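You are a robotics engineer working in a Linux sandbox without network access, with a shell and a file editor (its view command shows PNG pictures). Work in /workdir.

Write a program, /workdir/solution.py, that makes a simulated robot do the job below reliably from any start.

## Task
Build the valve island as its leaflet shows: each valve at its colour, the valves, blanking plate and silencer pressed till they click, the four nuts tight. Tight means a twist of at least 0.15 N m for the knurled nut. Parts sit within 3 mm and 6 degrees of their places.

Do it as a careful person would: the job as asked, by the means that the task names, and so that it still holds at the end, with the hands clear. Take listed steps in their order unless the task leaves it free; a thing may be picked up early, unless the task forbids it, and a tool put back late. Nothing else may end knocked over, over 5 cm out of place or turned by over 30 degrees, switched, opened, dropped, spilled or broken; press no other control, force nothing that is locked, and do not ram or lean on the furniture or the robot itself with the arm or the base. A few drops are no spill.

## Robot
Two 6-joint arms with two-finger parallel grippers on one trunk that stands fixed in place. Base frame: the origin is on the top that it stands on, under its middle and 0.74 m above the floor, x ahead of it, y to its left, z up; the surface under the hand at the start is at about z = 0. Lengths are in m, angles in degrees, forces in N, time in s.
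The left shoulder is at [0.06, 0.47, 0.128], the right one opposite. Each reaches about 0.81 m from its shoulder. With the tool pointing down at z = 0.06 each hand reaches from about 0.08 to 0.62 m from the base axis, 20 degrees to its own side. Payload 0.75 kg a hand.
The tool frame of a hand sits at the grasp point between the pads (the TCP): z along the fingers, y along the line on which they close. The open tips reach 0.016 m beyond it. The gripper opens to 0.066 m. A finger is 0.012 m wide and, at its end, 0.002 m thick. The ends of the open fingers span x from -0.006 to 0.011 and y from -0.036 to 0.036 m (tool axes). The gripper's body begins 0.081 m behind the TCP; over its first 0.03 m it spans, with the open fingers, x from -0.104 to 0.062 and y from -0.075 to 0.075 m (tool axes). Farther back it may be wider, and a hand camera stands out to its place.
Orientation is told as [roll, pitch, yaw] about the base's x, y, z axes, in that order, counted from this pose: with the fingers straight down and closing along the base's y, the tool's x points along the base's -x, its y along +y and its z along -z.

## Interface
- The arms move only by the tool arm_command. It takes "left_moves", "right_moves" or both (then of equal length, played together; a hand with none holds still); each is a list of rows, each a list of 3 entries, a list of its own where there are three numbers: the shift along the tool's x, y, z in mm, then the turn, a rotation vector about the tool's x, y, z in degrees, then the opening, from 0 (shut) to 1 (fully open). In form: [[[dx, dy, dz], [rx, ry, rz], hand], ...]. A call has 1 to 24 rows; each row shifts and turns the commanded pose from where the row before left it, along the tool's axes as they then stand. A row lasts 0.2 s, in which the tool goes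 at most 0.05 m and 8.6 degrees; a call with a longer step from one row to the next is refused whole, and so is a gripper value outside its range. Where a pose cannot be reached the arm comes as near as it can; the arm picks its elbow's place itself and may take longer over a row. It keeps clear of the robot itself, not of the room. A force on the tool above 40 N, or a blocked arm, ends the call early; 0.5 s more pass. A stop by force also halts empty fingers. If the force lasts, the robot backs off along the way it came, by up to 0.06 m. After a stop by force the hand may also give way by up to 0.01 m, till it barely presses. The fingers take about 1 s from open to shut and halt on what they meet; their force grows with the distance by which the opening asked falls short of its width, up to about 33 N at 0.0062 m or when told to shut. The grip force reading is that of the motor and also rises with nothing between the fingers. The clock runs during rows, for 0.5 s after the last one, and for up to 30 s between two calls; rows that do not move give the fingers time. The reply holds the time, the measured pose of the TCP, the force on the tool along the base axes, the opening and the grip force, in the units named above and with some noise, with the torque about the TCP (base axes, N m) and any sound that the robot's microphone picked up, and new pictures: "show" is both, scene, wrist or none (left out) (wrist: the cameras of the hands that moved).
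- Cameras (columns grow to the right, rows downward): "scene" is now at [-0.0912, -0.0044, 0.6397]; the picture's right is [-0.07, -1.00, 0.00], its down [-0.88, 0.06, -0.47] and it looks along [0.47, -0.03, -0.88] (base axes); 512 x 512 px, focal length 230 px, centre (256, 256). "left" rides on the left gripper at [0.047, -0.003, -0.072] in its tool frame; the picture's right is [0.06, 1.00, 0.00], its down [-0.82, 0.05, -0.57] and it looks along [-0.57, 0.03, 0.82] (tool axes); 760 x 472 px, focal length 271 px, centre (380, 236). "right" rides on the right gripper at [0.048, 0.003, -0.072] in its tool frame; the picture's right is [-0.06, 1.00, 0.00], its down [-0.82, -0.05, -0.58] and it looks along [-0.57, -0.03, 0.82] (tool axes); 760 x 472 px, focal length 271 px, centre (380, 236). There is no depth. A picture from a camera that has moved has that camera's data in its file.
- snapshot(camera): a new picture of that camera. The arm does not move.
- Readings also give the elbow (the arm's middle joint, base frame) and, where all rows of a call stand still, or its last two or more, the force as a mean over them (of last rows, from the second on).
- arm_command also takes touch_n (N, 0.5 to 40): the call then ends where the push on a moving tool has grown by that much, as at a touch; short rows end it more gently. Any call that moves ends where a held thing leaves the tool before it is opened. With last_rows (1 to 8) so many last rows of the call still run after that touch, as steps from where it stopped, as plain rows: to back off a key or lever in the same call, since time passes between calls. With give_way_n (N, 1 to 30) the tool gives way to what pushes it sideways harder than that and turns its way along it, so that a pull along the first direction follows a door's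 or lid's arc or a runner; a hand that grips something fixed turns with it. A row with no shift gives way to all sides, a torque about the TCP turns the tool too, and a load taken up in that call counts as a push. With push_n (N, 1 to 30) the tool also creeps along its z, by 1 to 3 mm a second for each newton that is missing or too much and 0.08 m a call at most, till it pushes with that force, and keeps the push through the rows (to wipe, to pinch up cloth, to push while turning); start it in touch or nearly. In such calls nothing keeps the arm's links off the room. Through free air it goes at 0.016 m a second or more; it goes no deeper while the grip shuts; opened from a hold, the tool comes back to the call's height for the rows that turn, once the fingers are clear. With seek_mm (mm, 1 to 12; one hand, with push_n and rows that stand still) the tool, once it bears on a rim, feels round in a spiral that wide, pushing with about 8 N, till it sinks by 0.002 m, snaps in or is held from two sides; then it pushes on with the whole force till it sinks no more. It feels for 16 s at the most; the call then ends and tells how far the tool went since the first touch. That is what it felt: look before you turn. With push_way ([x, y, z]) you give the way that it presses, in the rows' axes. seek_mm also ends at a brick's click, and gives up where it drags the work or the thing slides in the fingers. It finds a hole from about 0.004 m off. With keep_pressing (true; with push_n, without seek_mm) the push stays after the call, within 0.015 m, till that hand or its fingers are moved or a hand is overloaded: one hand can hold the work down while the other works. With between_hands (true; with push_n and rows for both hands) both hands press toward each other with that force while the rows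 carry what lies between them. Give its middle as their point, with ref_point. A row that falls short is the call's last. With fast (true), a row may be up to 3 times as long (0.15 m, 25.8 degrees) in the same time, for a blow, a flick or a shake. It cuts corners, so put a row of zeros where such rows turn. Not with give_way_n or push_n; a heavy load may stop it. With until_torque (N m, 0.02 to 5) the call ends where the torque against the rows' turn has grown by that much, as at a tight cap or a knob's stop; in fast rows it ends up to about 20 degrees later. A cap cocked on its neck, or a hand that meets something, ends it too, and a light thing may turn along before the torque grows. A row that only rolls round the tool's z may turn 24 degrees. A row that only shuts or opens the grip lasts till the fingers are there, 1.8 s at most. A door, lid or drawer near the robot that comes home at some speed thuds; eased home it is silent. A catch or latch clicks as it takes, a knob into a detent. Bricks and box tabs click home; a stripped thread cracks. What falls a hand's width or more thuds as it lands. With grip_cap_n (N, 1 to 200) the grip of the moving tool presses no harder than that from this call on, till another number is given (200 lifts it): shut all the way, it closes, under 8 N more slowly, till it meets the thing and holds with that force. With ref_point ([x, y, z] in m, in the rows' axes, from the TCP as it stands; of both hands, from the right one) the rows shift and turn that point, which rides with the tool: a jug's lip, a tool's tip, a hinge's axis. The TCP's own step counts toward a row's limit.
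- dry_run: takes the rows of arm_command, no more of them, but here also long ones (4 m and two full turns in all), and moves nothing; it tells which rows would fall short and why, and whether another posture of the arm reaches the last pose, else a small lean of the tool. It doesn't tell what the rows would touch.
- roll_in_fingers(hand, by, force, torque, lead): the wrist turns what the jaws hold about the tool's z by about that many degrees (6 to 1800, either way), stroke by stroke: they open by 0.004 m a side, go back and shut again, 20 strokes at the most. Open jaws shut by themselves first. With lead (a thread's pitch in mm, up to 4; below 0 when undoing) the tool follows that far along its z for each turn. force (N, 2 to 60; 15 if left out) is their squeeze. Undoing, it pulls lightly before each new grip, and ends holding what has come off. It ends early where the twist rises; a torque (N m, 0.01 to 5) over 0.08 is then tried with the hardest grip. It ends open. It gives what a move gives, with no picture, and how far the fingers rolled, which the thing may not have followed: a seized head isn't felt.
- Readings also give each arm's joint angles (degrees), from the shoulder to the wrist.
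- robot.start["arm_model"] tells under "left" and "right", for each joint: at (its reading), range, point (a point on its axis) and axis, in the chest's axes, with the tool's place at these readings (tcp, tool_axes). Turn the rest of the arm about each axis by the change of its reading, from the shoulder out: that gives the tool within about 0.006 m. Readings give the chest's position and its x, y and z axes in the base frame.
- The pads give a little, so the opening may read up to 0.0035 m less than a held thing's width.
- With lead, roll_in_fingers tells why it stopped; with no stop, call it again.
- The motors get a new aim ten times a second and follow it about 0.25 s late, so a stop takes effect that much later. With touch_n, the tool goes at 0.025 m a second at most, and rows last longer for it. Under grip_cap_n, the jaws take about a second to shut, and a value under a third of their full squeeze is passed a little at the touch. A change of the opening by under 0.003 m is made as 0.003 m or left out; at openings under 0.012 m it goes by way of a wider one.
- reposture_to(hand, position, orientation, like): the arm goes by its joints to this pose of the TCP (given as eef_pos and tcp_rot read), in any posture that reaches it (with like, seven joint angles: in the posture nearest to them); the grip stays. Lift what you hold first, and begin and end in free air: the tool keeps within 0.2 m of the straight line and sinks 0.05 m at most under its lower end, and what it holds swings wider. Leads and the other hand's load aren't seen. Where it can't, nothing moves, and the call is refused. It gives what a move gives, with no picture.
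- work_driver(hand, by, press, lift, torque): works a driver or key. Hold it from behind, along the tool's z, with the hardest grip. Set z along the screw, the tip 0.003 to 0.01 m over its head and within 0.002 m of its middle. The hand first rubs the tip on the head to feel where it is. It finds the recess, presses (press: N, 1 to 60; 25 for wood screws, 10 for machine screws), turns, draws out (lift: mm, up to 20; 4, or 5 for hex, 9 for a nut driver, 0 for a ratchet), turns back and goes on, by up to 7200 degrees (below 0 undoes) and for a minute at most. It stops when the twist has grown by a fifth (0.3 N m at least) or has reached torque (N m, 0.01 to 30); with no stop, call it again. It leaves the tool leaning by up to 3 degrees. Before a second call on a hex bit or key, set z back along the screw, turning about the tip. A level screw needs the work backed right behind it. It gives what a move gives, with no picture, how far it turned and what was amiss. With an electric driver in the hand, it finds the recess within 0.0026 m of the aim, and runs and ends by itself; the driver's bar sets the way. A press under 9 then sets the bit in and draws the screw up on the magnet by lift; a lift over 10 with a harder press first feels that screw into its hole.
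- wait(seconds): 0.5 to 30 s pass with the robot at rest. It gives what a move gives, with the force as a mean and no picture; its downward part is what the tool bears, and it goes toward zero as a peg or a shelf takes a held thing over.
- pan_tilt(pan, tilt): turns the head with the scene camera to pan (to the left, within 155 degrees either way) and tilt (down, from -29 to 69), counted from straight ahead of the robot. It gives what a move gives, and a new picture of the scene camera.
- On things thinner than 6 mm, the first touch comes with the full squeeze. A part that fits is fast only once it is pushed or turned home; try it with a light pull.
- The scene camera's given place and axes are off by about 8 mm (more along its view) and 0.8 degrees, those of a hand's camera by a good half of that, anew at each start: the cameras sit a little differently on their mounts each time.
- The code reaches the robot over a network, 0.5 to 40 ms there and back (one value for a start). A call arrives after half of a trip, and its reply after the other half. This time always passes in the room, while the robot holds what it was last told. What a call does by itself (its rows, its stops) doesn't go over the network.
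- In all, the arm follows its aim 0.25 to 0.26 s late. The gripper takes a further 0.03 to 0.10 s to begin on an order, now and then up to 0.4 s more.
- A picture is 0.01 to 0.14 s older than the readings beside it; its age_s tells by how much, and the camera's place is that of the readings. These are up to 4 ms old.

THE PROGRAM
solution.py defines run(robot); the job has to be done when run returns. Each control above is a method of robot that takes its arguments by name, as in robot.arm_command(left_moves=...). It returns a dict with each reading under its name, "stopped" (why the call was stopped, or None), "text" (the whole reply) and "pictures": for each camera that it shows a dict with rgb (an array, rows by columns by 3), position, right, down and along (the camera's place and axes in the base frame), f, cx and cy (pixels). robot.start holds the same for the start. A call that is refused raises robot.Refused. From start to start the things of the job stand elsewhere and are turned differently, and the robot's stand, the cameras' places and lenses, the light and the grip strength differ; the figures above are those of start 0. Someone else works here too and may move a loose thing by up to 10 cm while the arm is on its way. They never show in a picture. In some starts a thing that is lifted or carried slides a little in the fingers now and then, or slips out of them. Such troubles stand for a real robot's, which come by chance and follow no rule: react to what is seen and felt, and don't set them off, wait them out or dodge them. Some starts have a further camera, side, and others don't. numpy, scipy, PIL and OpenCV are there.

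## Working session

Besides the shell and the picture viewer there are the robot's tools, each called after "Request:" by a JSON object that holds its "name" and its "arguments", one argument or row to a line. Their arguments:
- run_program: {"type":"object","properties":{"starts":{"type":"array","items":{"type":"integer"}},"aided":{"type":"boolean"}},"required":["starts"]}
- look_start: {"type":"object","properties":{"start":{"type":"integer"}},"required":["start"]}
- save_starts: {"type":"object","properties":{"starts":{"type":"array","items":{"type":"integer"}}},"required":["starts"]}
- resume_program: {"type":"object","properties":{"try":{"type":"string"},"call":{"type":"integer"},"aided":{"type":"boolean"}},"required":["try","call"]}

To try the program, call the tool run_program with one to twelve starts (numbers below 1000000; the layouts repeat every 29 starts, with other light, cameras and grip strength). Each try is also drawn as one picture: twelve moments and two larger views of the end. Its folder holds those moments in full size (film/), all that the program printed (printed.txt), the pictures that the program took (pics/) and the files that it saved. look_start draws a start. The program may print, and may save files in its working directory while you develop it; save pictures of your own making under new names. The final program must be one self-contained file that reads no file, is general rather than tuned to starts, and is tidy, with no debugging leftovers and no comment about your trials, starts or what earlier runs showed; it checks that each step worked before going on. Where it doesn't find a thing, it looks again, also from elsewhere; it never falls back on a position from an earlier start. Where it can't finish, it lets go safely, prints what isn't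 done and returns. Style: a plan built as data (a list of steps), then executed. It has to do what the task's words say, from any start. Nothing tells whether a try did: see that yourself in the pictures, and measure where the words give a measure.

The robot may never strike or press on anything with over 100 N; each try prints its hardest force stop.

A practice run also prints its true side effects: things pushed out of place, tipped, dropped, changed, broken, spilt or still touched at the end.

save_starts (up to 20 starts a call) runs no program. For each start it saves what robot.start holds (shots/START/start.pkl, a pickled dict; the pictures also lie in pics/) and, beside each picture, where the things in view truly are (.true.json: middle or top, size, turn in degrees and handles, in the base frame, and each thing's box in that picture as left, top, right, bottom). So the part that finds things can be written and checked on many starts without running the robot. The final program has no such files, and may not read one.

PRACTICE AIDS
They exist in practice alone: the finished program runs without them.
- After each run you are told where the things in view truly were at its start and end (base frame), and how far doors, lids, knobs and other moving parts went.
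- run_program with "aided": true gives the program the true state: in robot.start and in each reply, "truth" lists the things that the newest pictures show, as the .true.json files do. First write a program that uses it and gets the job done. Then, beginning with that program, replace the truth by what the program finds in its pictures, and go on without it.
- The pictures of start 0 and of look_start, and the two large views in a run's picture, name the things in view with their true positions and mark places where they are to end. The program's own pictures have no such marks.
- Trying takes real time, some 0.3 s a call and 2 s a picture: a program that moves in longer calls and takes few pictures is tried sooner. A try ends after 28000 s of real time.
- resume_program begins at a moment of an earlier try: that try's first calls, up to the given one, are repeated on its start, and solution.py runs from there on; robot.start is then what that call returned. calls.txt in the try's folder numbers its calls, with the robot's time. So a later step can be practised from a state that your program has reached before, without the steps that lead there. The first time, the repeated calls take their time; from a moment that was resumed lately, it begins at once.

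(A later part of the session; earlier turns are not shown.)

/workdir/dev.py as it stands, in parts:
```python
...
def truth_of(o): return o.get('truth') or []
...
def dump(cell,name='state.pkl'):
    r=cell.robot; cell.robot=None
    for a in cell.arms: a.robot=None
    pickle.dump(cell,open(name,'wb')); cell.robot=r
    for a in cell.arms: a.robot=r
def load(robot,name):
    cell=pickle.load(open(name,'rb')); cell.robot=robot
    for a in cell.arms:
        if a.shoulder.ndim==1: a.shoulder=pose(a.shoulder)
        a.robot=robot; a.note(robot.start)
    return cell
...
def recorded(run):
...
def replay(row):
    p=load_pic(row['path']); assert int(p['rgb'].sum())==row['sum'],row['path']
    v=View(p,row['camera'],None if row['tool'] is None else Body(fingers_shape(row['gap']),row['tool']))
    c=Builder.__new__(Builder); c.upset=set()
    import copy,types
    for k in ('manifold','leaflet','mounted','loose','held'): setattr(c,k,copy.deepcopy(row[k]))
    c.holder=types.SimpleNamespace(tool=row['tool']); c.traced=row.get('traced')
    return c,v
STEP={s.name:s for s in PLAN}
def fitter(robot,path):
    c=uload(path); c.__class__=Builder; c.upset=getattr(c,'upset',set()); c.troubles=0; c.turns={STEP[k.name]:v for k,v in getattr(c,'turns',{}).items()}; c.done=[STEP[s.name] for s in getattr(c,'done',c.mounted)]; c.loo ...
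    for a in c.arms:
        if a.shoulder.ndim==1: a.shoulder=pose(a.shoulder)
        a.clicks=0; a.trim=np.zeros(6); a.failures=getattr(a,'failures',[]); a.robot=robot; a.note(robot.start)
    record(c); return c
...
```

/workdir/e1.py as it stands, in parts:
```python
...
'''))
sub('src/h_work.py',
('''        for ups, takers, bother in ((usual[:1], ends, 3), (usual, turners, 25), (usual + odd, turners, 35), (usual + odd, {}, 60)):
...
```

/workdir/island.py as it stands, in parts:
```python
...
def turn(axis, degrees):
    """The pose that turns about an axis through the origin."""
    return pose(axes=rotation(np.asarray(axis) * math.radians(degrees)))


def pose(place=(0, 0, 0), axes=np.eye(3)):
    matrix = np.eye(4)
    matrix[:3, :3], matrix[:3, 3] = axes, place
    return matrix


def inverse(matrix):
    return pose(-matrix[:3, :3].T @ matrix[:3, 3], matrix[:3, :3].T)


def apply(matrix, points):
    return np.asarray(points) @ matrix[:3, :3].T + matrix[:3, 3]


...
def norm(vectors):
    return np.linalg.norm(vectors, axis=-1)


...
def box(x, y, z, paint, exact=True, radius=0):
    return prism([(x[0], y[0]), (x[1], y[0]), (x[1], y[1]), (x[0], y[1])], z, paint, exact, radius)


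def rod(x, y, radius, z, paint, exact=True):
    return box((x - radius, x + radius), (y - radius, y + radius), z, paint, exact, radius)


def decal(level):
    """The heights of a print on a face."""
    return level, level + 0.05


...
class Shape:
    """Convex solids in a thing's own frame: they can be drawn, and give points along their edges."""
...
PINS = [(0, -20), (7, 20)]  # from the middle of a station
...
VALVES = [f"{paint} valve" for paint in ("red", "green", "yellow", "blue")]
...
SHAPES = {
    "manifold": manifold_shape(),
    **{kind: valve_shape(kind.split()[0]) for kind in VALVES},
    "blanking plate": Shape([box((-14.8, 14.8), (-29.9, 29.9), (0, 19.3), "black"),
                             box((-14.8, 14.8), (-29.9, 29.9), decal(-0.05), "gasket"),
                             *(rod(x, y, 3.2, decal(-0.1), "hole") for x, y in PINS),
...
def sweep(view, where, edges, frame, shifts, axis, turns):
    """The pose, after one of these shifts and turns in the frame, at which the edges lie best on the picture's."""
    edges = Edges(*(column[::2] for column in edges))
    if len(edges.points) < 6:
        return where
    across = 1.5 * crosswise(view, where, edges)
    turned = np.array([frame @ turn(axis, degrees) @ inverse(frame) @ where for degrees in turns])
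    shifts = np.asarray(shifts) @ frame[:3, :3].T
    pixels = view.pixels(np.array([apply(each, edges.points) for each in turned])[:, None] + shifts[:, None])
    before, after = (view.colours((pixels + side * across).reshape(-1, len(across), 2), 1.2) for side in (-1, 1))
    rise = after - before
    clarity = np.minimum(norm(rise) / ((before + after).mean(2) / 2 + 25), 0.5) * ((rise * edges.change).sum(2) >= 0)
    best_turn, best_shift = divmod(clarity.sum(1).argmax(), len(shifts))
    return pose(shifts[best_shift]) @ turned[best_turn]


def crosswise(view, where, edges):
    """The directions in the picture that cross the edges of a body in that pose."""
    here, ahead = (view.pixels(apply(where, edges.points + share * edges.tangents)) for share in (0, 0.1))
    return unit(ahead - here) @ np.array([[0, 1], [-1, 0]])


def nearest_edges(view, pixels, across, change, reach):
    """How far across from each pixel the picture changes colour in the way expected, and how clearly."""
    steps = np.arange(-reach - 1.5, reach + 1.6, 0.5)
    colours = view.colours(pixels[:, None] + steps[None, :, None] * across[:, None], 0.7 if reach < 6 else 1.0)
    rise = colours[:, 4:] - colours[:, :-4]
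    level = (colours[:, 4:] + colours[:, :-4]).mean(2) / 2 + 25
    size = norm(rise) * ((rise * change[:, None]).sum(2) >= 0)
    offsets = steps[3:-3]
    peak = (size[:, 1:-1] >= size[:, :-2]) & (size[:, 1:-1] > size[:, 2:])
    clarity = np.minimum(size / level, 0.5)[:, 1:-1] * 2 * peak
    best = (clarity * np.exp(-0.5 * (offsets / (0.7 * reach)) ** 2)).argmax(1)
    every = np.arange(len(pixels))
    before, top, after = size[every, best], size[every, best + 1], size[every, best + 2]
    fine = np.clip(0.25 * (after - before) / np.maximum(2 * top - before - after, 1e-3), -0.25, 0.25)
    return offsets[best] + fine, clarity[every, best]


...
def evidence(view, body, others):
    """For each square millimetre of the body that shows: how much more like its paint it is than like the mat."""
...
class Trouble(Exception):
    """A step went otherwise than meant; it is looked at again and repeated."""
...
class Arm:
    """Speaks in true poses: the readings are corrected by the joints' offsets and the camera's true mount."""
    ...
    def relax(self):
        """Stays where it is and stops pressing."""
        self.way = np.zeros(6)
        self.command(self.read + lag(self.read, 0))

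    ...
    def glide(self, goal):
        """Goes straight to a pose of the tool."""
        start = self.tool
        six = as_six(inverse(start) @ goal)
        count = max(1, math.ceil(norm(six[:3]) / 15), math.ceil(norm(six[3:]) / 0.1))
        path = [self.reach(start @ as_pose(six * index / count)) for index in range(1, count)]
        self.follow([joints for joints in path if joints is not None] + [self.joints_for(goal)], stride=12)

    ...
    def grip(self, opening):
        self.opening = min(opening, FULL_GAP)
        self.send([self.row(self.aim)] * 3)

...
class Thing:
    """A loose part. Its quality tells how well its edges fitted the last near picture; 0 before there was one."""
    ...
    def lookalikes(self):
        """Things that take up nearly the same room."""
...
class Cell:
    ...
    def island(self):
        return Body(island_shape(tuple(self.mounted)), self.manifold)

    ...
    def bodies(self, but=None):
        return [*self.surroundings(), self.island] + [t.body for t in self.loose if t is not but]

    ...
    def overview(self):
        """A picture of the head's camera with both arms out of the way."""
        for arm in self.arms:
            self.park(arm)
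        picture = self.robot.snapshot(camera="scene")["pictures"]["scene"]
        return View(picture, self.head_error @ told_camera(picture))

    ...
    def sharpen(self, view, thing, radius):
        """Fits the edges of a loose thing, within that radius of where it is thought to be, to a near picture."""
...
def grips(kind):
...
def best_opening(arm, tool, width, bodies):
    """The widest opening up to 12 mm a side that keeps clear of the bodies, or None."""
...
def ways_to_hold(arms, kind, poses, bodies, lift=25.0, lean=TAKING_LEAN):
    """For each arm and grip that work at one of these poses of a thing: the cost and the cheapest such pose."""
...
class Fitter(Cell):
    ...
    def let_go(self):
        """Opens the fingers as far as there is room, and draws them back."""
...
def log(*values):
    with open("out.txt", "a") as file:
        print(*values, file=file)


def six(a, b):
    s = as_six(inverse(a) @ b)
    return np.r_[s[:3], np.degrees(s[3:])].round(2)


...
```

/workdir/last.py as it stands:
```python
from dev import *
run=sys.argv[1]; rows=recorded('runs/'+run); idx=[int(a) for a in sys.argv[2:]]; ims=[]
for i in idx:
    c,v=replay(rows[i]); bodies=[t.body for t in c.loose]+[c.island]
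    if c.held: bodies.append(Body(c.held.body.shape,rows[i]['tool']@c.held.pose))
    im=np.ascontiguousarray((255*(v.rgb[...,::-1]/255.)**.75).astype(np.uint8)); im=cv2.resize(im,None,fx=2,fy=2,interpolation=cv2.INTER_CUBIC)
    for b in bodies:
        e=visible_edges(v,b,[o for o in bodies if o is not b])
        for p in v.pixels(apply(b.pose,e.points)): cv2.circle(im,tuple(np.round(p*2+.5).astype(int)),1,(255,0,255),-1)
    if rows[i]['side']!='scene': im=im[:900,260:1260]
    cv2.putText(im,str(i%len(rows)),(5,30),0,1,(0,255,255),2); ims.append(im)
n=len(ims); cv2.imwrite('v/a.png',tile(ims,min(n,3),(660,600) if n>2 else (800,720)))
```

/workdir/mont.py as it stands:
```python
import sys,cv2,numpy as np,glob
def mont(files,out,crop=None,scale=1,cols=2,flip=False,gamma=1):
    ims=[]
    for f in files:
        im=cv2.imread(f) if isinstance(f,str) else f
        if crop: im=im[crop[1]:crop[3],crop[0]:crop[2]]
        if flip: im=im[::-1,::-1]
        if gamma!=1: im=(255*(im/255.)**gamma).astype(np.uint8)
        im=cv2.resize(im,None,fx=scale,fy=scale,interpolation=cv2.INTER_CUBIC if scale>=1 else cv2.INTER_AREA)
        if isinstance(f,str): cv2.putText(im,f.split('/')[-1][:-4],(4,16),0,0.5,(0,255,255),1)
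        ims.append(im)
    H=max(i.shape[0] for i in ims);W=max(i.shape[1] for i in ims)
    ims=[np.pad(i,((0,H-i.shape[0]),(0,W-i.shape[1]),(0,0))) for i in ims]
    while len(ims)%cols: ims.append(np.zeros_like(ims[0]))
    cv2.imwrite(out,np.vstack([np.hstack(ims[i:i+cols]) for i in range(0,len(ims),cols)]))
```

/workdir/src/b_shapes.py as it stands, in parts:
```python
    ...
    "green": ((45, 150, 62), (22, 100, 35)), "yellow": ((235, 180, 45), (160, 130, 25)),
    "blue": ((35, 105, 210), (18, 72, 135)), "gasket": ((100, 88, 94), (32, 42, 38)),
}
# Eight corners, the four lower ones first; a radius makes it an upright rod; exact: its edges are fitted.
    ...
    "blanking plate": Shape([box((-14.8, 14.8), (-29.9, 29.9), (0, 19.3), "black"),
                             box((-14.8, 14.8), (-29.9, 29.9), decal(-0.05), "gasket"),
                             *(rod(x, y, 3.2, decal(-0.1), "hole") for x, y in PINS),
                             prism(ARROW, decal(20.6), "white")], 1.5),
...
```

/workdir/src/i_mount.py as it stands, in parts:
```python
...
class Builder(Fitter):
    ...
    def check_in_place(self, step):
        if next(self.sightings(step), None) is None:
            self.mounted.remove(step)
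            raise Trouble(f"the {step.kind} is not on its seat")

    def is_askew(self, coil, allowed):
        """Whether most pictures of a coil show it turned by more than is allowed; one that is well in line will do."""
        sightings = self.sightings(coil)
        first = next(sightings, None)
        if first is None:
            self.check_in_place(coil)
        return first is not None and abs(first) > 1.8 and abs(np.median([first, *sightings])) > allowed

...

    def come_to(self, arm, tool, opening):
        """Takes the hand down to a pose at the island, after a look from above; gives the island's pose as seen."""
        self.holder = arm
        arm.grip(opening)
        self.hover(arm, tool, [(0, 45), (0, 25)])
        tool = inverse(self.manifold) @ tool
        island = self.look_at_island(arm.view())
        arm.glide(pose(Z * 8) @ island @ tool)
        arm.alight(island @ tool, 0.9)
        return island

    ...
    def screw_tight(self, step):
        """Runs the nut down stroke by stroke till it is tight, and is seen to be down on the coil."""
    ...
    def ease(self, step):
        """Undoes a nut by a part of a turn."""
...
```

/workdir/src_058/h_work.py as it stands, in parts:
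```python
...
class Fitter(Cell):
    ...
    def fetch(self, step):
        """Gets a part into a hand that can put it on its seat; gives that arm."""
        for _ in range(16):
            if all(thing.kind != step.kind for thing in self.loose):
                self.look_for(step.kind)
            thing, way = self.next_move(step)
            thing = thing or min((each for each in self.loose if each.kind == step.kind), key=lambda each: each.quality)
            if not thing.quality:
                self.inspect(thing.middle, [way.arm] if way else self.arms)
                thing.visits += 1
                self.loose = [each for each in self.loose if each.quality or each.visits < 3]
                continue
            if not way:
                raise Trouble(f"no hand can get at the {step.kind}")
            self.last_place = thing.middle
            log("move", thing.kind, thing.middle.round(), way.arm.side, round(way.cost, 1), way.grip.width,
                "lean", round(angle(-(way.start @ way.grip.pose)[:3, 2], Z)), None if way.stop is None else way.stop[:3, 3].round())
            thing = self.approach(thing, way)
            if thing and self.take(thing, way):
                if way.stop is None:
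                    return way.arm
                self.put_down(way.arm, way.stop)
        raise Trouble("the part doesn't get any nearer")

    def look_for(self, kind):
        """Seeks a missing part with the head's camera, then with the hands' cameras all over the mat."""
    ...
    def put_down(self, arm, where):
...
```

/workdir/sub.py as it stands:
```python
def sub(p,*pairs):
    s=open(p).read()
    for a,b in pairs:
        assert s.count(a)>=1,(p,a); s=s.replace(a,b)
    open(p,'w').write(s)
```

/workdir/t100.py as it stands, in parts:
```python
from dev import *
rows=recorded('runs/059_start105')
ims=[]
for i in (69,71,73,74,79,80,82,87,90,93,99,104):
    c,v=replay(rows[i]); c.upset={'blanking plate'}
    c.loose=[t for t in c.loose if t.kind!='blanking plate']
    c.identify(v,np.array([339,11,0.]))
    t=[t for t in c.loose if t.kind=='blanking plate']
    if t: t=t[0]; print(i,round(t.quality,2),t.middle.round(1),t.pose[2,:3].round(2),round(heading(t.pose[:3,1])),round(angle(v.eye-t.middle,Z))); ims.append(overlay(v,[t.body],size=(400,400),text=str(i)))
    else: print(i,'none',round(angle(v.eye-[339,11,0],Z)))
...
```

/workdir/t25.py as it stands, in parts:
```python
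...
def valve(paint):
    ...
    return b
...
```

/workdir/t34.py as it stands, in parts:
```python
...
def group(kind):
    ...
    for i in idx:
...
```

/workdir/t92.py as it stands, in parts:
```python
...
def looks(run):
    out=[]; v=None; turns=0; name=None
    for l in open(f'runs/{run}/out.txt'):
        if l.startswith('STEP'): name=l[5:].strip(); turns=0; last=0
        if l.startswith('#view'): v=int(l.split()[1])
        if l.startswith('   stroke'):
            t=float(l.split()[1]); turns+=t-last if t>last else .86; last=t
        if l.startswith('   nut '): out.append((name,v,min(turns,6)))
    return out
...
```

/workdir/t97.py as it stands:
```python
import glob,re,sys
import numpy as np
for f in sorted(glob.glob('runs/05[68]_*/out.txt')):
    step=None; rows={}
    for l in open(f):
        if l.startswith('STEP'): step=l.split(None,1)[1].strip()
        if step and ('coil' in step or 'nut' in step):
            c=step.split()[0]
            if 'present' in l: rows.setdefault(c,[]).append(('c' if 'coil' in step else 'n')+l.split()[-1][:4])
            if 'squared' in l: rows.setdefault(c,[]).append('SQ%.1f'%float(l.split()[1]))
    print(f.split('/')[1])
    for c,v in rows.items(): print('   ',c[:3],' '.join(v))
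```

```bash
cd /workdir && sh show.sh 060_start105 "" 60; python last.py 060_start105 3 4 5 6 7 8
```

```text
#0 manifold 0.85 0.86 [247 72]
STEP blanking plate
#1 identify [338 12 0] blanking plate [339 11 9] [1 8.3] 0.93
move blanking plate [339 11 9] left 62.6 30 lean 30 [395 -15 30]
#3 near 0.74 [-0.1 -0.1 0 0 0 -0.1]
#4 gripped 0.68 71 [-0.4 0.1 0.1 0 0 0.1]
#5 held 0.82 80 [0 -0.1 1.6 0.9 0 0.2]
move blanking plate [397 -26 30] right 20.6 30 lean 45 [395 0 0]
#7 near 0.79 [0.3 0.1 0.5 0.2 -0.7 0]
#8 gripped 0.98 118 [0 0.1 0.1 1.2 -0.6 0]
#9 held 0.94 95 [0 -0.7 -1.1 -0.3 0 0.3]
move blanking plate [394 0 10] left 4.2 30 lean 15 None
#11 near 0.78 [-0.2 0.2 -0.5 0.2 0 0]
#12 gripped 0.69 79 [1.2 0.8 0.1 0.4 0.1 0.3]
#13 slid? 0.39 0.9 [-0.2 0.9 -4.4 2 0.7 -0.1] held 0.9 98 [-0.2 0.9 -4.4 2 0.7 -0.1] island 0.59 119 [0.4 1 0.1 0 0 -0.3] rel [-0.1 0.7 26.1 1.8 0.6 0.3]
#14 held 0.9 98 [0 0 0 0 0 0] island 0.59 105 [0.5 1.2 0.1 0 0 -0.4] rel [-0.1 0.8 16.6 0.3 -0.1 -0.1]
 entry [0.5 0 13.8 -0.1 -0.1 0]
 down blanking plate [-0.2 -0.3 0.3 0 -0.1 0]
 ! 637.2 | heard: snap ([313.8, 120.3, 57.7], [2.2, -2.0, 27.7], 29.2)
 pressed 20 [2.2 -2 27.7] 1 [313.8 120.3 57.7]
MARK blanking_plate 643.6
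```

View /workdir/v/a.png

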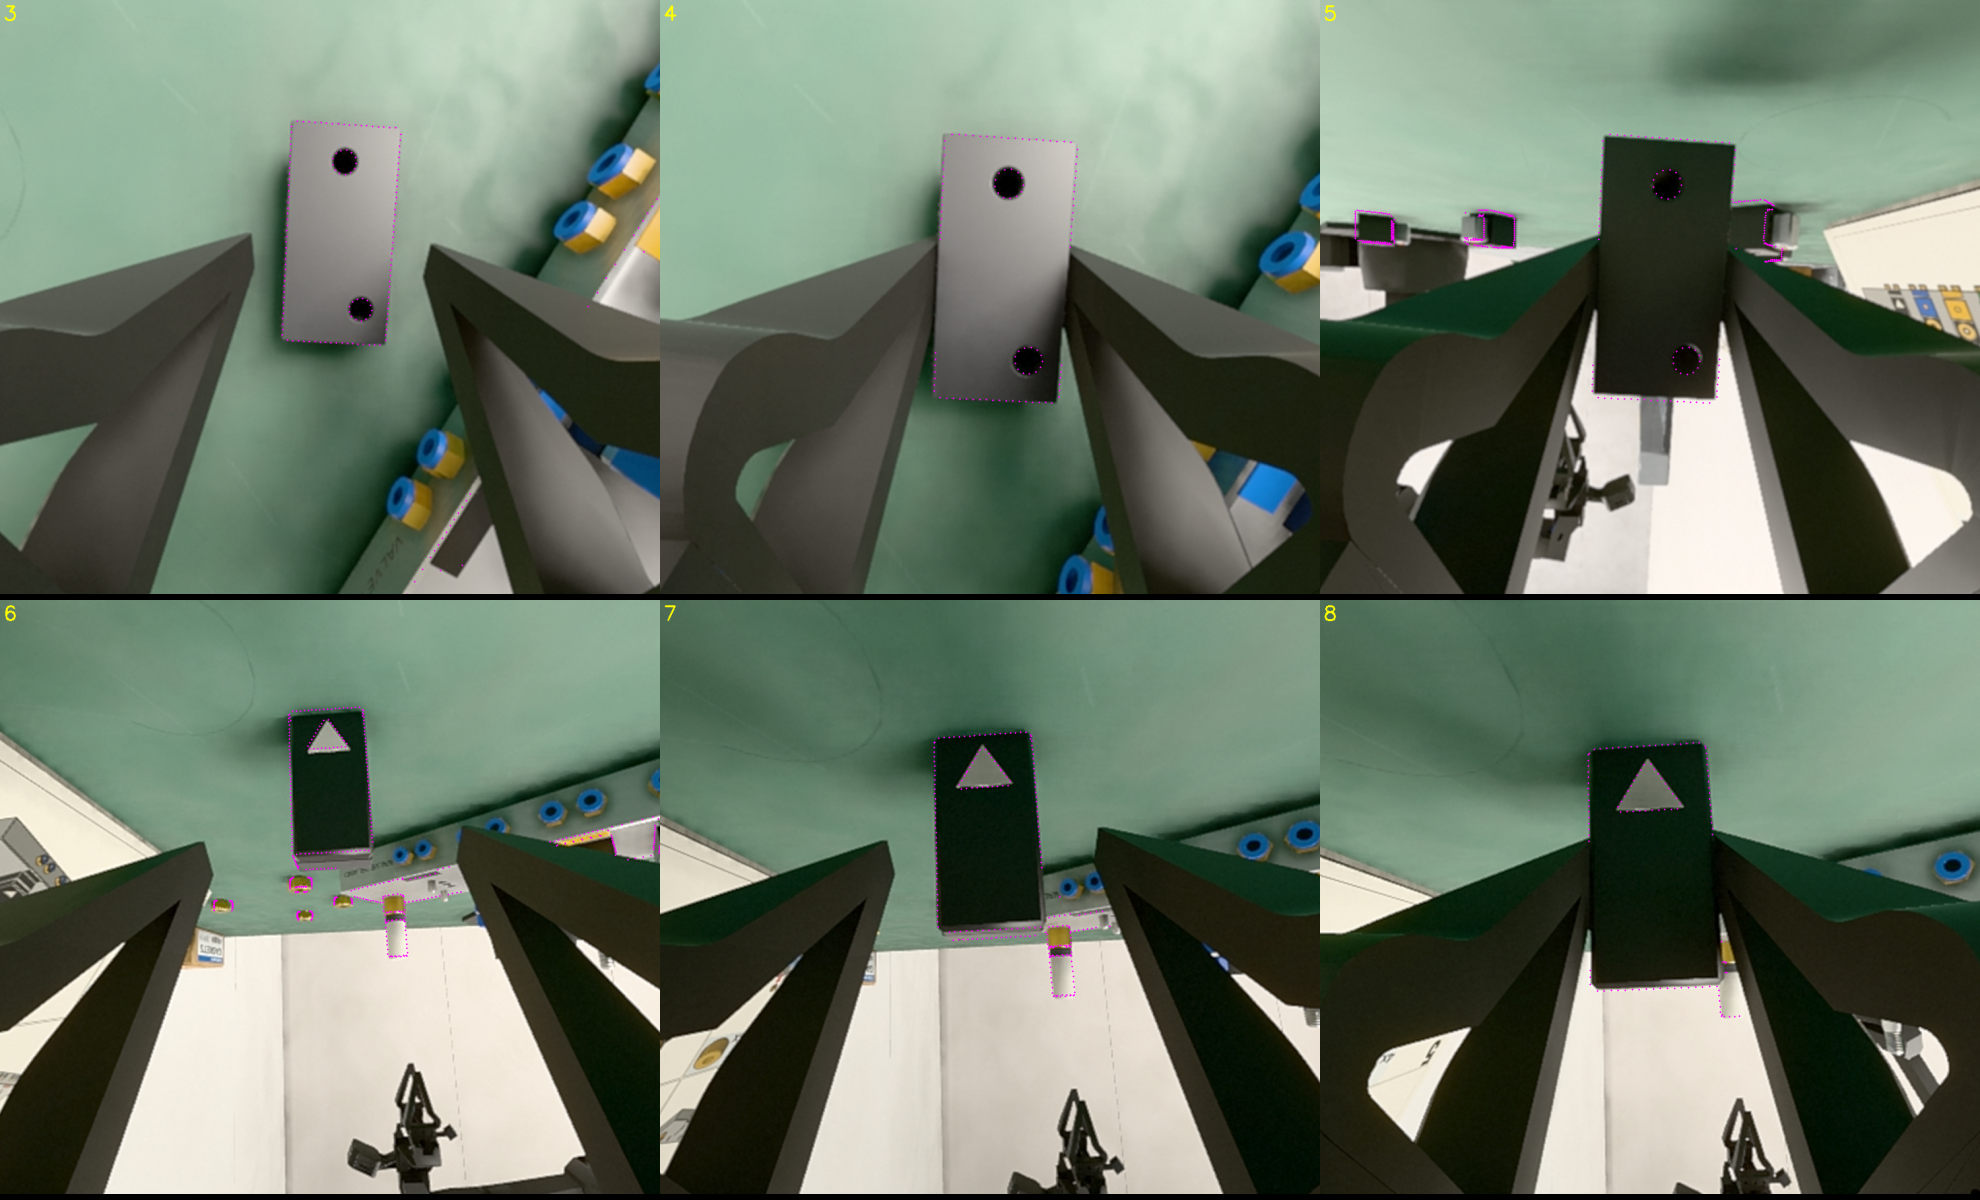

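```bash
cd /workdir && cat > t101.py <<'E'
import glob,re,sys
import numpy as np
S={}
for f in sorted(glob.glob('runs/05[689]_*/out.txt')):
    kind=None; view=None
    for l in open(f):
        if l.startswith('#view'): view=l.split()[1]
        if l.startswith('move'): kind=re.match(r'move ([a-z ]+) \[',l).group(1).split()[-1]
        for tag in('near','gripped','held'):
            if l.strip().startswith(tag): S.setdefault((kind,tag),[]).append((float(l.split()[1]),f.split('/')[1][4:],view))
        m=re.match(r'\s+identify \[.*?\] ([a-z ]+) \[.*?\] \[(.*?)\] (\S+)',l)
        if m and m.group(2).split()[0].startswith('1'): S.setdefault((m.group(1).split()[-1],'ident'),[]).append((float(m.group(3)),f.split('/')[1][4:],view))
for k,v in sorted(S.items()):
    v.sort(); q=np.array([x[0] for x in v]); print(k,len(v),np.percentile(q,[5,25,50]).round(2),' '.join('%.2f:%s#%s'%(a,b[5:],c) for a,b,c in v[:5]))
E
python t101.py
```

```text
('coil', 'gripped') 107 [0.56 0.62 0.68] 0.48:99#74 0.51:102#87 0.52:101#124 0.55:85#75 0.55:96#83
('coil', 'held') 219 [0.73 0.81 0.86] 0.67:96#92 0.69:96#91 0.70:96#79 0.71:101#111 0.72:101#112
('coil', 'ident') 111 [0.55 0.66 0.71] 0.50:106#110 0.52:87#92 0.52:96#94 0.54:79#91 0.54:98#63
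('coil', 'near') 107 [0.63 0.72 0.75] 0.53:87#94 0.58:101#104 0.60:106#111 0.61:99#73 0.62:102#86
('holder', 'ident') 15 [0.6  0.67 0.75] 0.56:103#73 0.62:98#95 0.65:94#67 0.67:92#92 0.67:96#67
('nut', 'gripped') 118 [0.73 0.79 0.84] 0.69:81#156 0.70:81#180 0.71:101#151 0.71:85#107 0.72:104#130
('nut', 'held') 227 [0.81 0.89 0.93] 0.73:81#164 0.74:81#160 0.77:81#165 0.79:81#159 0.79:81#163
('nut', 'ident') 111 [0.86 0.92 0.95] 0.76:94#109 0.81:85#53 0.82:97#52 0.86:105#369 0.86:81#109
('nut', 'near') 121 [0.75 0.83 0.87] 0.00:106#151 0.00:81#111 0.00:89#123 0.70:101#191 0.74:102#110
('plate', 'gripped') 24 [0.73 0.77 0.86] 0.70:106#84 0.73:104#75 0.74:101#75 0.74:105#67 0.75:89#66
('plate', 'held') 46 [0.87 0.9  0.92] 0.83:102#74 0.87:100#75 0.87:103#77 0.88:87#69 0.88:91#90
('plate', 'ident') 128 [0.49 0.54 0.63] 0.48:105#123 0.48:105#213 0.48:105#269 0.48:105#394 0.48:105#73
('plate', 'near') 26 [0.36 0.73 0.88] 0.23:105#396 0.27:105#211 0.65:102#71 0.65:104#74 0.69:89#65
('silencer', 'gripped') 30 [0.43 0.55 0.64] 0.32:94#65 0.36:94#70 0.51:103#70 0.51:79#61 0.53:85#61
('silencer', 'held') 53 [0.81 0.85 0.89] 0.75:81#69 0.79:79#62 0.80:103#72 0.81:101#70 0.81:94#72
('silencer', 'ident') 27 [0.5  0.56 0.64] 0.48:95#62 0.49:93#66 0.52:91#55 0.55:92#66 0.56:102#63
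('silencer', 'near') 31 [0.6  0.62 0.65] 0.00:91#72 0.60:103#69 0.60:79#60 0.60:93#72 0.60:94#64
('valve', 'gripped') 195 [0.55 0.63 0.68] 0.38:99#31 0.39:101#63 0.44:81#47 0.46:92#49 0.47:85#49
('valve', 'held') 289 [0.74 0.81 0.86] 0.54:99#32 0.59:106#39 0.67:100#50 0.67:103#27 0.67:91#40
('valve', 'ident') 106 [0.58 0.65 0.69] 0.49:97#22 0.51:106#55 0.55:86#37 0.57:81#44 0.57:97#41
('valve', 'near') 198 [0.53 0.63 0.68] 0.02:88#44 0.44:104#48 0.45:101#62 0.48:101#28 0.48:96#34
```

```bash
cd /workdir && cp -r src src_060 && python - <<'E'
from sub import sub
sub('src/c_vision.py',
('''    clarity = np.minimum(norm(rise) / ((before + after).mean(2) / 2 + 25), 0.5) * ((rise * edges.change).sum(2) >= 0)
''','''    clarity = np.minimum(norm(rise) / ((before + after).mean(2) / 2 + 25), 0.5) * agrees(rise, edges.change)
'''),
('''    size = norm(rise) * ((rise * change[:, None]).sum(2) >= 0)
''','''    size = norm(rise) * agrees(rise, change[:, None])
'''),
('''def crosswise(view''','''HUE = [0.3]
def agrees(rise, change):
    """Whether a step in colour is the one expected: on the whole, or in hue where glare or shade upsets the rest."""
    hue = change - change.mean(-1, keepdims=True)
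    return ((rise * change).sum(-1) >= 0) | ((rise * hue).sum(-1) > HUE[0] * np.maximum(norm(hue) ** 2, 500))


def crosswise(view'''))
E
sh build.sh; cat > t102.py <<'E'
from dev import *
import island,copy
out=[]
for run in sys.argv[1:]:
    rows=recorded('runs/'+run); view=None; want=[]
    for l in open(f'runs/{run}/out.txt'):
        if l.startswith('#view'): view=int(l.split()[1])
        if l.strip().startswith('near') and float(l.split()[1])>.4 and view<len(rows): want.append(view)
    for i in want:
        if run.endswith('105') and 68<i<400 and i%40: continue
        c,v=replay(rows[i]); t=min(c.loose,key=lambda t:norm(t.middle-apply(rows[i]['tool'],[0,0,30]))); r=[]
        for h in (1e9,0.3):
            island.HUE[0]=h; u=copy.copy(t); c.loose=[x for x in c.loose if x is not t]
            c.sharpen(v,u,4); q=[]
            for w in ([] if t.kind in VALVES else u.lookalikes()): c.sharpen(v,w,4); q.append(w.quality)
            r.append((u,max(q,default=0)))
        d=island.six(r[0][0].pose,r[1][0].pose)
        out.append((t.kind.split()[-1],r[0][0].quality,r[1][0].quality,r[0][0].quality-r[0][1],r[1][0].quality-r[1][1],norm(r[0][0].middle-r[1][0].middle),norm(d[3:]),run,i))
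pickle.dump(out,open('o_%s.pkl'%sys.argv[1],'wb'))
E
(python t102.py 059_start99 059_start100 059_start101 059_start102 058_start96 056_start87 & python t102.py 059_start103 059_start104 059_start106 059_start105 058_start94 056_start85; wait); python - <<'E'
import pickle,numpy as np
np.set_printoptions(suppress=True,precision=2)
o=pickle.load(open('/workdir/o_059_start99.pkl','rb'))+pickle.load(open('/workdir/o_059_start103.pkl','rb'))
for k in sorted({x[0] for x in o}):
    a=np.array([x[1:7] for x in o if x[0]==k]); print(k,len(a),'min',a.min(0)[:4],'median',np.median(a,0),'max',a.max(0)[4:])
print([ (x[0],x[7][4:],x[8],round(x[5],1),round(x[6],1)) for x in o if x[5]>.7 or x[6]>2.5])
E
```

```text
coil 53 min [ 0.53  0.53 -0.12 -0.13] median [ 0.74  0.75 -0.03 -0.03  0.    0.01] max [0.19 0.79]
nut 57 min [0.7  0.72 0.7  0.72] median [0.86 0.86 0.86 0.86 0.01 0.01] max [0.13 2.12]
plate 12 min [ 0.65  0.65 -0.09  0.07] median [0.87 0.86 0.17 0.17 0.   0.  ] max [0.15 0.24]
silencer 14 min [0.6  0.67 0.11 0.12] median [0.67 0.73 0.15 0.22 0.01 0.01] max [0.05 0.2 ]
valve 98 min [0.44 0.43 0.44 0.43] median [0.7  0.7  0.7  0.7  0.01 0.02] max [1.28 0.61]
[('valve', 'start101', 28, np.float64(1.3), np.float64(0.4)), ('valve', 'start96', 34, np.float64(0.9), np.float64(0.6))]
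```

```bash
cd /workdir && cat > t103.py <<'E'
from dev import *
import island
rows=recorded('runs/059_start105'); rows2=recorded('runs/060_start105')
plain=Shape([box((-14.8, 14.8), (-29.9, 29.9), (0, 19.3), "black")],1.5)
holes=Shape(plain.solids+[rod(x,y,3.2,decal(-.1),'hole') for x,y in PINS],1.5)
full=SHAPES['blanking plate']
for row in [rows[i] for i in (69,71,73,74,79,80,82,87,90,93,99,104)]+[rows2[3]]:
    c,v=replay(row); c.loose=[t for t in c.loose if t.kind!='blanking plate']; out=[]
    for sh in (plain,holes,full):
      SHAPES['blanking plate']=sh
      for h in (1e9,.3,.15,.05):
        island.HUE[0]=h
        t=Thing('blanking plate',pose([340,12,0])@turn(Z,338)@pose(Z*19.3)@turn(Y,180)); c.sharpen(v,t,4)
        out.append('%.2f'%t.quality)
      out.append('g%.2f |'%evidence(v,t.body,c.bodies()).mean())
    print(' '.join(out))
E
python t103.py
```

```text
0.36 0.58 0.94 0.94 g0.63 | 0.60 0.79 0.96 0.96 g0.63 | 0.97 0.97 0.97 0.97 g0.73 |
0.39 0.39 0.48 0.64 g0.40 | 0.26 0.15 0.60 0.72 g0.40 | 0.71 0.71 0.71 0.71 g0.65 |
0.54 0.54 0.85 0.84 g0.67 | 0.47 0.47 0.85 0.85 g0.67 | 0.73 0.73 0.73 0.72 g0.79 |
0.34 0.27 0.61 0.61 g0.50 | 0.22 0.23 0.68 0.69 g0.50 | 0.64 0.64 0.64 0.64 g0.75 |
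0.84 0.84 0.87 0.90 g0.63 | 0.86 0.85 0.88 0.92 g0.63 | 0.90 0.90 0.91 0.95 g0.60 |
0.25 0.31 0.71 0.71 g0.68 | 0.25 0.46 0.76 0.76 g0.68 | 0.76 0.76 0.76 0.76 g0.74 |
0.45 0.50 0.86 0.86 g0.65 | 0.55 0.57 0.88 0.88 g0.65 | 0.98 0.98 0.98 0.98 g0.69 |
0.38 0.16 0.59 0.59 g0.54 | 0.31 0.31 0.68 0.68 g0.54 | 0.68 0.68 0.68 0.68 g0.77 |
0.38 0.35 0.58 0.57 g0.52 | 0.30 0.28 0.66 0.65 g0.52 | 0.65 0.65 0.65 0.65 g0.74 |
0.38 0.38 0.74 0.75 g0.66 | 0.25 0.49 0.83 0.83 g0.67 | 0.83 0.83 0.83 0.83 g0.72 |
0.45 0.33 0.56 0.56 g0.53 | 0.19 0.43 0.64 0.64 g0.53 | 0.64 0.64 0.64 0.64 g0.77 |
0.44 0.44 0.54 0.56 g0.53 | 0.36 0.36 0.64 0.64 g0.53 | 0.64 0.64 0.64 0.64 g0.76 |
0.31 0.26 0.80 0.80 g0.43 | 0.34 0.36 0.78 0.78 g0.43 | 0.72 0.72 0.80 0.80 g0.60 |
```

```bash
cd /workdir && python - <<'E'
from sub import sub
sub('src/c_vision.py',
('''HUE = [0.3]
def agrees(rise, change):
    """Whether a step in colour is the one expected: on the whole, or in hue where glare or shade upsets the rest."""
    hue = change - change.mean(-1, keepdims=True)
    return ((rise * change).sum(-1) >= 0) | ((rise * hue).sum(-1) > HUE[0] * np.maximum(norm(hue) ** 2, 500))
''','''def agrees(rise, change):
    """Whether a step in colour is the one expected: on the whole, or else in hue, which glare and shade leave alone."""
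    hue = change - change.mean(-1, keepdims=True)
    return ((rise * change).sum(-1) >= 0) | ((rise * hue).sum(-1) > 3 * norm(rise))
'''))
sub('src/b_shapes.py',
(''' "gasket": ((100, 88, 94), (32, 42, 38)),
''','''
'''),
('''                             box((-14.8, 14.8), (-29.9, 29.9), decal(-0.05), "gasket"),
''',''),
('''decal(-0.1), "hole") for x, y in PINS''','''decal(-0.05), "hole") for x, y in PINS'''))
E
sh build.sh
python - <<'E'
import re
s=open('/workdir/t102.py').read()
s=s.replace("for h in (1e9,0.3):","for h in (OLD,NEW):").replace("island.HUE[0]=h","island.agrees=h").replace("out=[]\n","out=[]; NEW=island.agrees; OLD=lambda rise,change:(rise*change).sum(-1)>=0\n",1)
open('/workdir/t102.py','w').write(s)
E
(python t102.py 059_start99 059_start100 059_start101 059_start102 058_start96 056_start87 & python t102.py 059_start103 059_start104 059_start106 059_start105 058_start94 056_start85; wait); python - <<'E'
import pickle,numpy as np
np.set_printoptions(suppress=True,precision=2)
o=pickle.load(open('/workdir/o_059_start99.pkl','rb'))+pickle.load(open('/workdir/o_059_start103.pkl','rb'))
for k in sorted({x[0] for x in o}):
    a=np.array([x[1:7] for x in o if x[0]==k]); print(k,len(a),'min',a.min(0)[:4],'median',np.median(a,0),'max',a.max(0)[4:])
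print([ (x[0],x[7][4:],x[8],round(float(x[5]),1),round(float(x[6]),1)) for x in o if x[5]>.7 or x[6]>2.5])
E
python t100.py
```

```text
coil 53 min [ 0.53  0.53 -0.12 -0.17] median [ 0.74  0.75 -0.03 -0.05  0.02  0.04] max [0.49 2.42]
nut 57 min [0.7  0.73 0.7  0.73] median [0.86 0.86 0.86 0.86 0.04 0.02] max [0.42 4.19]
plate 12 min [0.65 0.71 0.06 0.08] median [0.87 0.87 0.17 0.14 0.06 0.04] max [0.24 0.34]
silencer 14 min [0.6  0.68 0.11 0.17] median [0.67 0.75 0.15 0.26 0.01 0.03] max [0.13 0.42]
valve 98 min [0.44 0.45 0.44 0.45] median [0.7  0.72 0.7  0.72 0.03 0.05] max [1.3  0.59]
[('nut', 'start99', 147, 0.1, 3.2), ('nut', 'start99', 167, 0.4, 4.2), ('valve', 'start101', 28, 1.3, 0.4), ('valve', 'start96', 34, 1.0, 0.6)]
69 0.96 [338.4  11.1   9.3] [ 0.  0. -1.] 66 8
71 0.53 [351.1  19.1  29.9] [-0.   -1.    0.01] 156 7
73 0.88 [338.6  10.7  10.6] [ 0.01  0.   -1.  ] 66 11
74 0.59 [339.3  10.8   9.2] [ 0.  0. -1.] 66 4
79 0.79 [339.1  10.7  10.3] [0.02 0.   1.  ] 66 36
80 0.76 [339.1  11.1   9.3] [-0.  0. -1.] 66 3
82 0.89 [338.8  11.3   9.2] [ 0.  0. -1.] 66 12
87 0.63 [338.7  10.9   9.2] [-0.  0. -1.] 66 3
90 0.63 [339.   10.9   9.2] [-0.  0. -1.] 66 3
93 0.8 [339.   11.1   9.3] [-0.  0. -1.] 66 3
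99 0.6 [338.9  10.8   9.2] [-0.  0. -1.] 66 2
104 0.59 [339.   11.1   9.2] [-0.  0. -1.] 66 3
```

```bash
cd /workdir && python - <<'E'
from sub import sub
sub('src/h_work.py',
('''        for _ in range(16):
            if all(thing.kind != step.kind''','''        for count in range(16):
            if all(thing.kind != step.kind'''),
('''                self.put_down(way.arm, way.stop)
        raise''','''                self.put_down(way.arm, way.stop)
            elif count > 4:
                way.arm.failures.append(way.start @ way.grip.pose)
        raise'''))
E
sh build.sh; sh show.sh 059_start101 "STEP blue coil" 75 | cut -c1-200
```

```text
#101 STEP blue coil
#102 identify [219 -538 0] coil [217 -543 14] [1 7.7] 0.78
move coil [217 -543 14] right 3.4 28 lean 15 None
#104 near 0.58 [-0.1 -0.1 -0.1 -0.1 0 0.7]
#105 gripped 0.67 88 [0.3 0.4 -0.9 -0.2 0 -0.9]
#106 slid? 0.71 0.78 [-0.1 6.7 -5.7 10.1 -0.4 -0.4] held 0.78 83 [-0.1 6.7 -5.7 10.1 -0.4 -0.4] island 0.61 359 [0.2 -0.2 0 0 0 -0.1] rel [-0.9 5.8 55.3 9.8 -0.5 -0.5]
#107 slid? 0.74 0.72 [-0.1 -0.1 -0.6 -0.1 0.1 -0.1] held 0.74 78 [0 -0.1 0.4 0 0 0.1] island 0.59 275 [-0.1 -0.5 0 0 0 0] rel [1.3 -0.1 46.7 0.1 0.1 -0.2]
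 entry [0.3 -0.4 43.9 -0.1 -0.1 -0.1]
 down coil [0.1 0 34.5 0.6 0.2 -0.1]
 down coil [-0.2 0.6 34.4 1 0.3 -0.2]
#108 slid? 0.74 0.78 [0.3 -5.6 5.8 -10.8 -0.2 0.2] held 0.74 78 [0 0 0.2 0 0 0.1] island 0.59 282 [-0.1 -0.3 -0.1 0 0.1 0] rel [-0.2 0.4 34.7 1 0.2 -0.1]
 entry [0.5 -1.4 44.3 0 0 -0.1]
 down coil [0.8 -1.3 35.3 0.6 0.2 0]
 down coil [0.6 -0.7 35.1 1 0.5 0.1]
#109 slid? 0.75 0.76 [0.3 -5.5 5.7 -10.8 0.1 0.3] held 0.75 79 [0 0 0.1 0.1 0 0.1] island 0.58 274 [0.2 -0.3 0.1 0 0 0] rel [0.3 -0.8 35.1 1.1 0.5 0.2]
 entry [1.3 0.8 44.2 -0.1 0.2 0]
 down coil [1.6 0.8 34.8 0.6 0.4 0.1]
 down coil [1.4 1.5 34.7 1 0.7 0.4]
#110 slid? 0.73 0.75 [0 0 -0.3 -0.1 0 0] held 0.73 77 [0 0 0.1 -0.1 0 0.1] island 0.58 281 [0.2 -0.1 0 0 0 0] rel [1.3 1.3 35 1 0.7 0.5]
 entry [-1.5 -0.7 44.1 -0.3 0 -0.1]
 down coil [-1.8 -0.9 35.2 0.2 0.1 -0.1]
 down coil [-2 0 35 0.7 0.2 -0.1]
#111 slid? 0.71 0.71 [0 0 -0.1 -0.1 0 0.2] held 0.71 75 [0 0 0.1 -0.1 0 0.1] island 0.53 256 [-0.1 -0.3 -0.1 0 0 0.1] rel [-1.7 0.2 35.1 0.7 0.1 -0.1]
 entry [-1.3 -1.5 43.5 0.3 0.1 0]
 down coil [-1.3 -1.6 35.4 0.3 0.1 0]
 down coil [-1.4 -1.2 35.5 0.6 0.2 0]
#112 slid? 0.72 0.73 [0 0 -0.1 -0.1 0 0.1] held 0.72 76 [0 0 0.1 0 0 0.1] island 0.57 271 [-0.1 -0.4 0.2 0 0 0] rel [-1.4 -1.2 35.3 0.6 0.2 0.1]
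 entry [1.8 -0.2 44 0 0.1 0]
 down coil [1.4 0.5 34.9 0.5 0.3 0.1]
 down coil [1.1 1.3 34.9 0.9 0.5 0.1]
#113 slid? 0.75 0.75 [-0.1 0 -0.3 -0.1 0.2 0] held 0.75 79 [0 0 0 0 0 0] island 0.59 282 [-0.2 -0.1 0 0 0 0] rel [1.2 1 35 0.9 0.5 0.1]
 entry [-0.6 2 44.5 0.1 0.1 0]
 down coil [-1 1.9 34.6 0.6 0.3 0]
 down coil [-1.1 2.6 34.6 1.3 0.5 -0.1]
#114 slid? 0.75 0.75 [0 0 -0.1 0 0 0] held 0.75 79 [0 0 0 0 0 0] island 0.62 310 [0 -0.3 -0.1 0 0 0] rel [-1.3 2.9 34.7 1.3 0.5 -0.1]
 entry [1.8 -0.9 44.2 0 -0.1 0.1]
 down coil [1.9 -0.4 35.2 0.8 0.2 0.1]
 down coil [1.6 0.3 35 1.5 0.4 0]
#115 slid? 0.74 0.75 [0 0 -0.3 -0.1 0.1 0] held 0.74 78 [0 0 0 -0.1 0 0] island 0.6 288 [0.2 -0.3 -0.2 0 0 0] rel [1.3 0.2 35 1.5 0.3 0]
 entry [1.4 -2.3 44.2 0.1 0.2 0]
 down coil [0.4 -0.8 35.4 0.8 0.5 0]
 down coil [0.2 0 35.2 1.6 0.7 -0.1]
#116 slid? 0.74 0.75 [0.3 -5.3 5.4 -10.4 0.2 -0.2] held 0.74 78 [0 0 0.1 0 0 0] island 0.59 277 [0 -0.1 -0.1 0 0 0] rel [0.4 -0.3 35.2 1.5 0.7 -0.1]
 entry [0.8 -2.4 43.7 -0.1 0 -0.1]
 down coil [0.4 -2.2 35.5 0 -0.1 -0.1]
 down coil [0.2 -1.3 35.3 0.7 0.1 0]
#117 slid? 0.75 0.75 [0 0 -0.4 0 0 0] held 0.75 79 [0 0 0.1 0 0 0] island 0.59 277 [0.1 -0.2 0.1 0 0 0.1] rel [0.2 -1.2 35.3 0.7 0.1 -0.1]
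 entry [1.8 -1.3 44 0 0 0]
 down coil [1 -1.6 35.3 0.4 0.3 0.1]
 down coil [0.7 -0.6 35 1.2 0.5 0.1]
#118 slid? 0.72 0.75 [0 0 -0.4 -0.1 0.1 -0.1] held 0.72 76 [0 0 0 0 0 0] island 0.59 278 [0 -0.2 -0.1 0 0 0] rel [0.8 -0.6 35.1 1.2 0.5 0.1]
 entry [-0.9 1.1 44 -0.1 0.1 0.1]
 down coil [-1.2 2.2 34.7 0.6 0.2 0.1]
 down coil [-1.4 2.7 34.6 1.1 0.5 0.2]
#119 slid? 0.73 0.75 [0 0 -0.4 -0.1 0.1 -0.1] held 0.73 77 [0 0 0 0 0 0] island 0.62 308 [0.1 0.1 -0.1 0 0 0] rel [-1.6 2.4 34.8 1.1 0.5 0.2]
TROUBLE blue coil the coil doesn't go onto its seat
#120 manifold 0.86 0.88 [228 -123]
#121 identify [345 -101 0] coil [345 -101 14] [1 7.8] 0.75
 identify [220 -14 0] yellow valve [202 8 15] [0 0.1] 0.06
move coil [345 -101 14] right 0.7 28 lean 0 None
#122 identify [378 -90 0] silencer [342 -134 9] [0 0.1] 0.14
#123 near 0.7 [-0.3 -0.2 -0.5 0.1 0 1.2]
#124 gripped 0.52 78 [-0.7 -0.6 -0.7 0 0 -0.9]
#125 slid? 0.7 0.77 [-0.1 -0.5 -0.3 -0.9 -0.4 -0.8] held 0.77 110 [-0.1 -0.5 -0.3 -0.9 -0.4 -0.8] island 0.59 329 [0.2 -0.3 0.1 0 -0.1 0.1] rel [-0.5 -0.5 59.8 -1 -0.2 -0.8]
#126 slid? 0.77 0.75 [0 -0.1 -0.1 -0.1 0 0] held 0.77 109 [0 -0.1 -0.1 -0.1 0 0] island 0.57 305 [0.2 0 -0.1 0 -0.1 0.1] rel [-0.1 0 47 -0.3 -0.1 0]
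 entry [0.3 0.3 44.5 0 0 0]
 down coil [-1 -0.4 -1.2 0.1 0.1 0.1]
#127 island 0.57 353 [0.2 0 -0.2 0 -0.1 0]
 present 0.53 1.05 1.45
#128 island 0.65 439 [0.5 0.1 0.1 0 -0.1 -0.1]
 present 0.74 1.72 3.69
#129 island 0.65 444 [0.5 0 0.1 0 0 0]
 present 0.81 1.53 1.74
#130 island 0.71 412 [0.5 0 0.4 0 0 0]
 present 0.62 1.19 -0.03
```

```bash
cd /workdir && sed -i 's/05\[68\]_/059_/' t97.py && python t97.py
```

```text
059_start100
    red c2.79 c4.99 c3.1 c2.64 SQ26.9 c1.03 n1.52
    gre c0.66 n-1.0
    yel c0.2 n-2.8 n0.07 n-2.3 n-3.2
    blu c-1.1 n-3.3 n-0.9 n-0.8 n-3.0
059_start101
    red c-0.8 n-1.1
    gre c0.17 n-0.4
    yel c1.05 c2.55 c0.6 c-0.7 n3.77 n-1.1 n-0.7 n-1.9
    blu c1.45 c3.69 c1.74 c-0.0 n0.84
059_start102
    red c2.8 c-0.7 c0.23 c-0.9 n-0.7
    gre c0.39 n-2.3 n-2.2 n-3.2 n-1.6
    yel c-1.4 n-0.6
    blu c0.11 n2.93 n2.81 n2.3 n2.19
059_start103
    red c1.33 n0.81
    gre c1.76 n1.7
    yel c-0.6 n-2.1 n-1.5 n0.72 n-2.5
    blu c0.65 n-1.9 n0.57 n0.88 n-0.1
059_start104
    red c1.16 n2.06 n0.84 n0.9 n1.1
    gre c-0.0 n5.52 n1.59 n4.27 n4.35 SQ27.6 n3.9 n1.23 n1.3 n5.16
    yel c0.69 n0.78
    blu c0.25 n-0.0
059_start105
    red c-2.0 c-1.5 c-3.3 c-0.0 n0.45
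    gre c-0.0 n-1.2
    yel c0.81 n0.66
    blu c1.2 n0.57
059_start106
    red c-1.0 n0.94
    gre c0.59 n0.21
    yel c0.79 n-1.7
    blu c0.98 n-0.2
059_start99
    red c0.48 n-0.6
    gre c-0.1 n0.81
    yel c-0.4 n-0.9
    blu c-0.2 n-2.5 n-0.6 n-0.7 n-3.4
```

```bash
cd /workdir && python - <<'E'
from sub import sub
s=open('src/i_mount.py').read()
a=s.index('    def is_askew'); b=s.index('    def come_to(self')
new='''    def skew(self, coil):
        """By how many degrees a coil is turned, going by most pictures of it; one that is well in line will do."""
        sightings = self.sightings(coil)
        first = next(sightings, None)
        if first is None:
            self.check_in_place(coil)
            return 0.0
        return first if abs(first) < 1.8 else np.median([first, *sightings])

    def square_up(self, coil, skew):
        """Grips a coil that is turned by so many degrees, and turns it into line with its valve."""
        seat, options = self.manifold @ pose(coil.seat), grips("coil")
        ways = ways_to_hold(self.arms, "coil", [seat], self.bodies(), lean=coil.lean)
        keys = [key for key in ways if options[key[1]].steady]
        if not keys:
            raise Trouble("no hand can get at the coil")
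        arm, number = min(keys, key=lambda key: ways[key][0])
        grip, self.width = options[number].pose, options[number].width
        opening = best_opening(arm, seat @ grip, self.width, self.bodies())
        seat = self.come_to(arm, seat @ turn(Z, skew) @ grip, opening) @ pose(coil.seat)
        arm.grip(0)
        log("   squared", arm.gap, skew, six(seat @ grip, arm.tool))
        arm.glide(seat @ turn(Z, -skew) @ inverse(seat) @ arm.tool)
        log("   turned", arm.gap, six(seat @ grip, arm.tool))
        arm.relax()
        self.let_go()

    def align(self, coil):
        for allowed in (2, 2.5, 3, 3.5):
            skew = self.skew(coil)
            if abs(skew) < allowed:
                return
            self.square_up(coil, skew)
        raise Trouble("the coil stays askew")

    def fasten(self, step):
        """Tightens a nut, and does so again if the coil under it has to be put right."""
        coil = next(other for other in self.mounted if other.name == step.after)
        for allowed in (3, 3.5, 4, 4.5):
            self.screw_tight(step)
            if abs(self.skew(coil)) < allowed:
                return
            self.ease(step)
            self.align(coil)
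        self.screw_tight(step)
        raise Trouble("the coil turns with the nut")

'''
open('src/i_mount.py','w').write(s[:a]+new+s[b:])
E
sh from.sh 058_start94 blue_nut; sh build.sh; cat > solution.py <<'E'
import sys; sys.path.insert(0,'/workdir')
from dev import *
def run(robot):
    c=fitter(robot,'/workdir/runs/058_start94/blue_nut.pkl')
    snap=robot.snapshot
    def photo(self):
        r=snap(camera=self.side); T=truth_of(r)
        m=[t for t in T if 'manifold' in t['name']]
        log('   truth',[(round(t['centre'][1]*1000),round(t['yaw']-(m[0]['yaw'] if m else 0),1)) for t in T if 'coil' in t['name']])
        return r['pictures'][self.side]
    Arm.photograph=photo
    for col in ('blue','yellow'):
        step=STEP[col+' nut']; coil=STEP[col+' coil']
        log('STEP',col,c.skew(coil))
        c.ease(step); s=c.skew(coil); c.square_up(coil,s-6 if col=='yellow' else s); c.align(coil); c.fasten(step)
    c.overview()
E
```

```text
1356 2122.9 s wait
```

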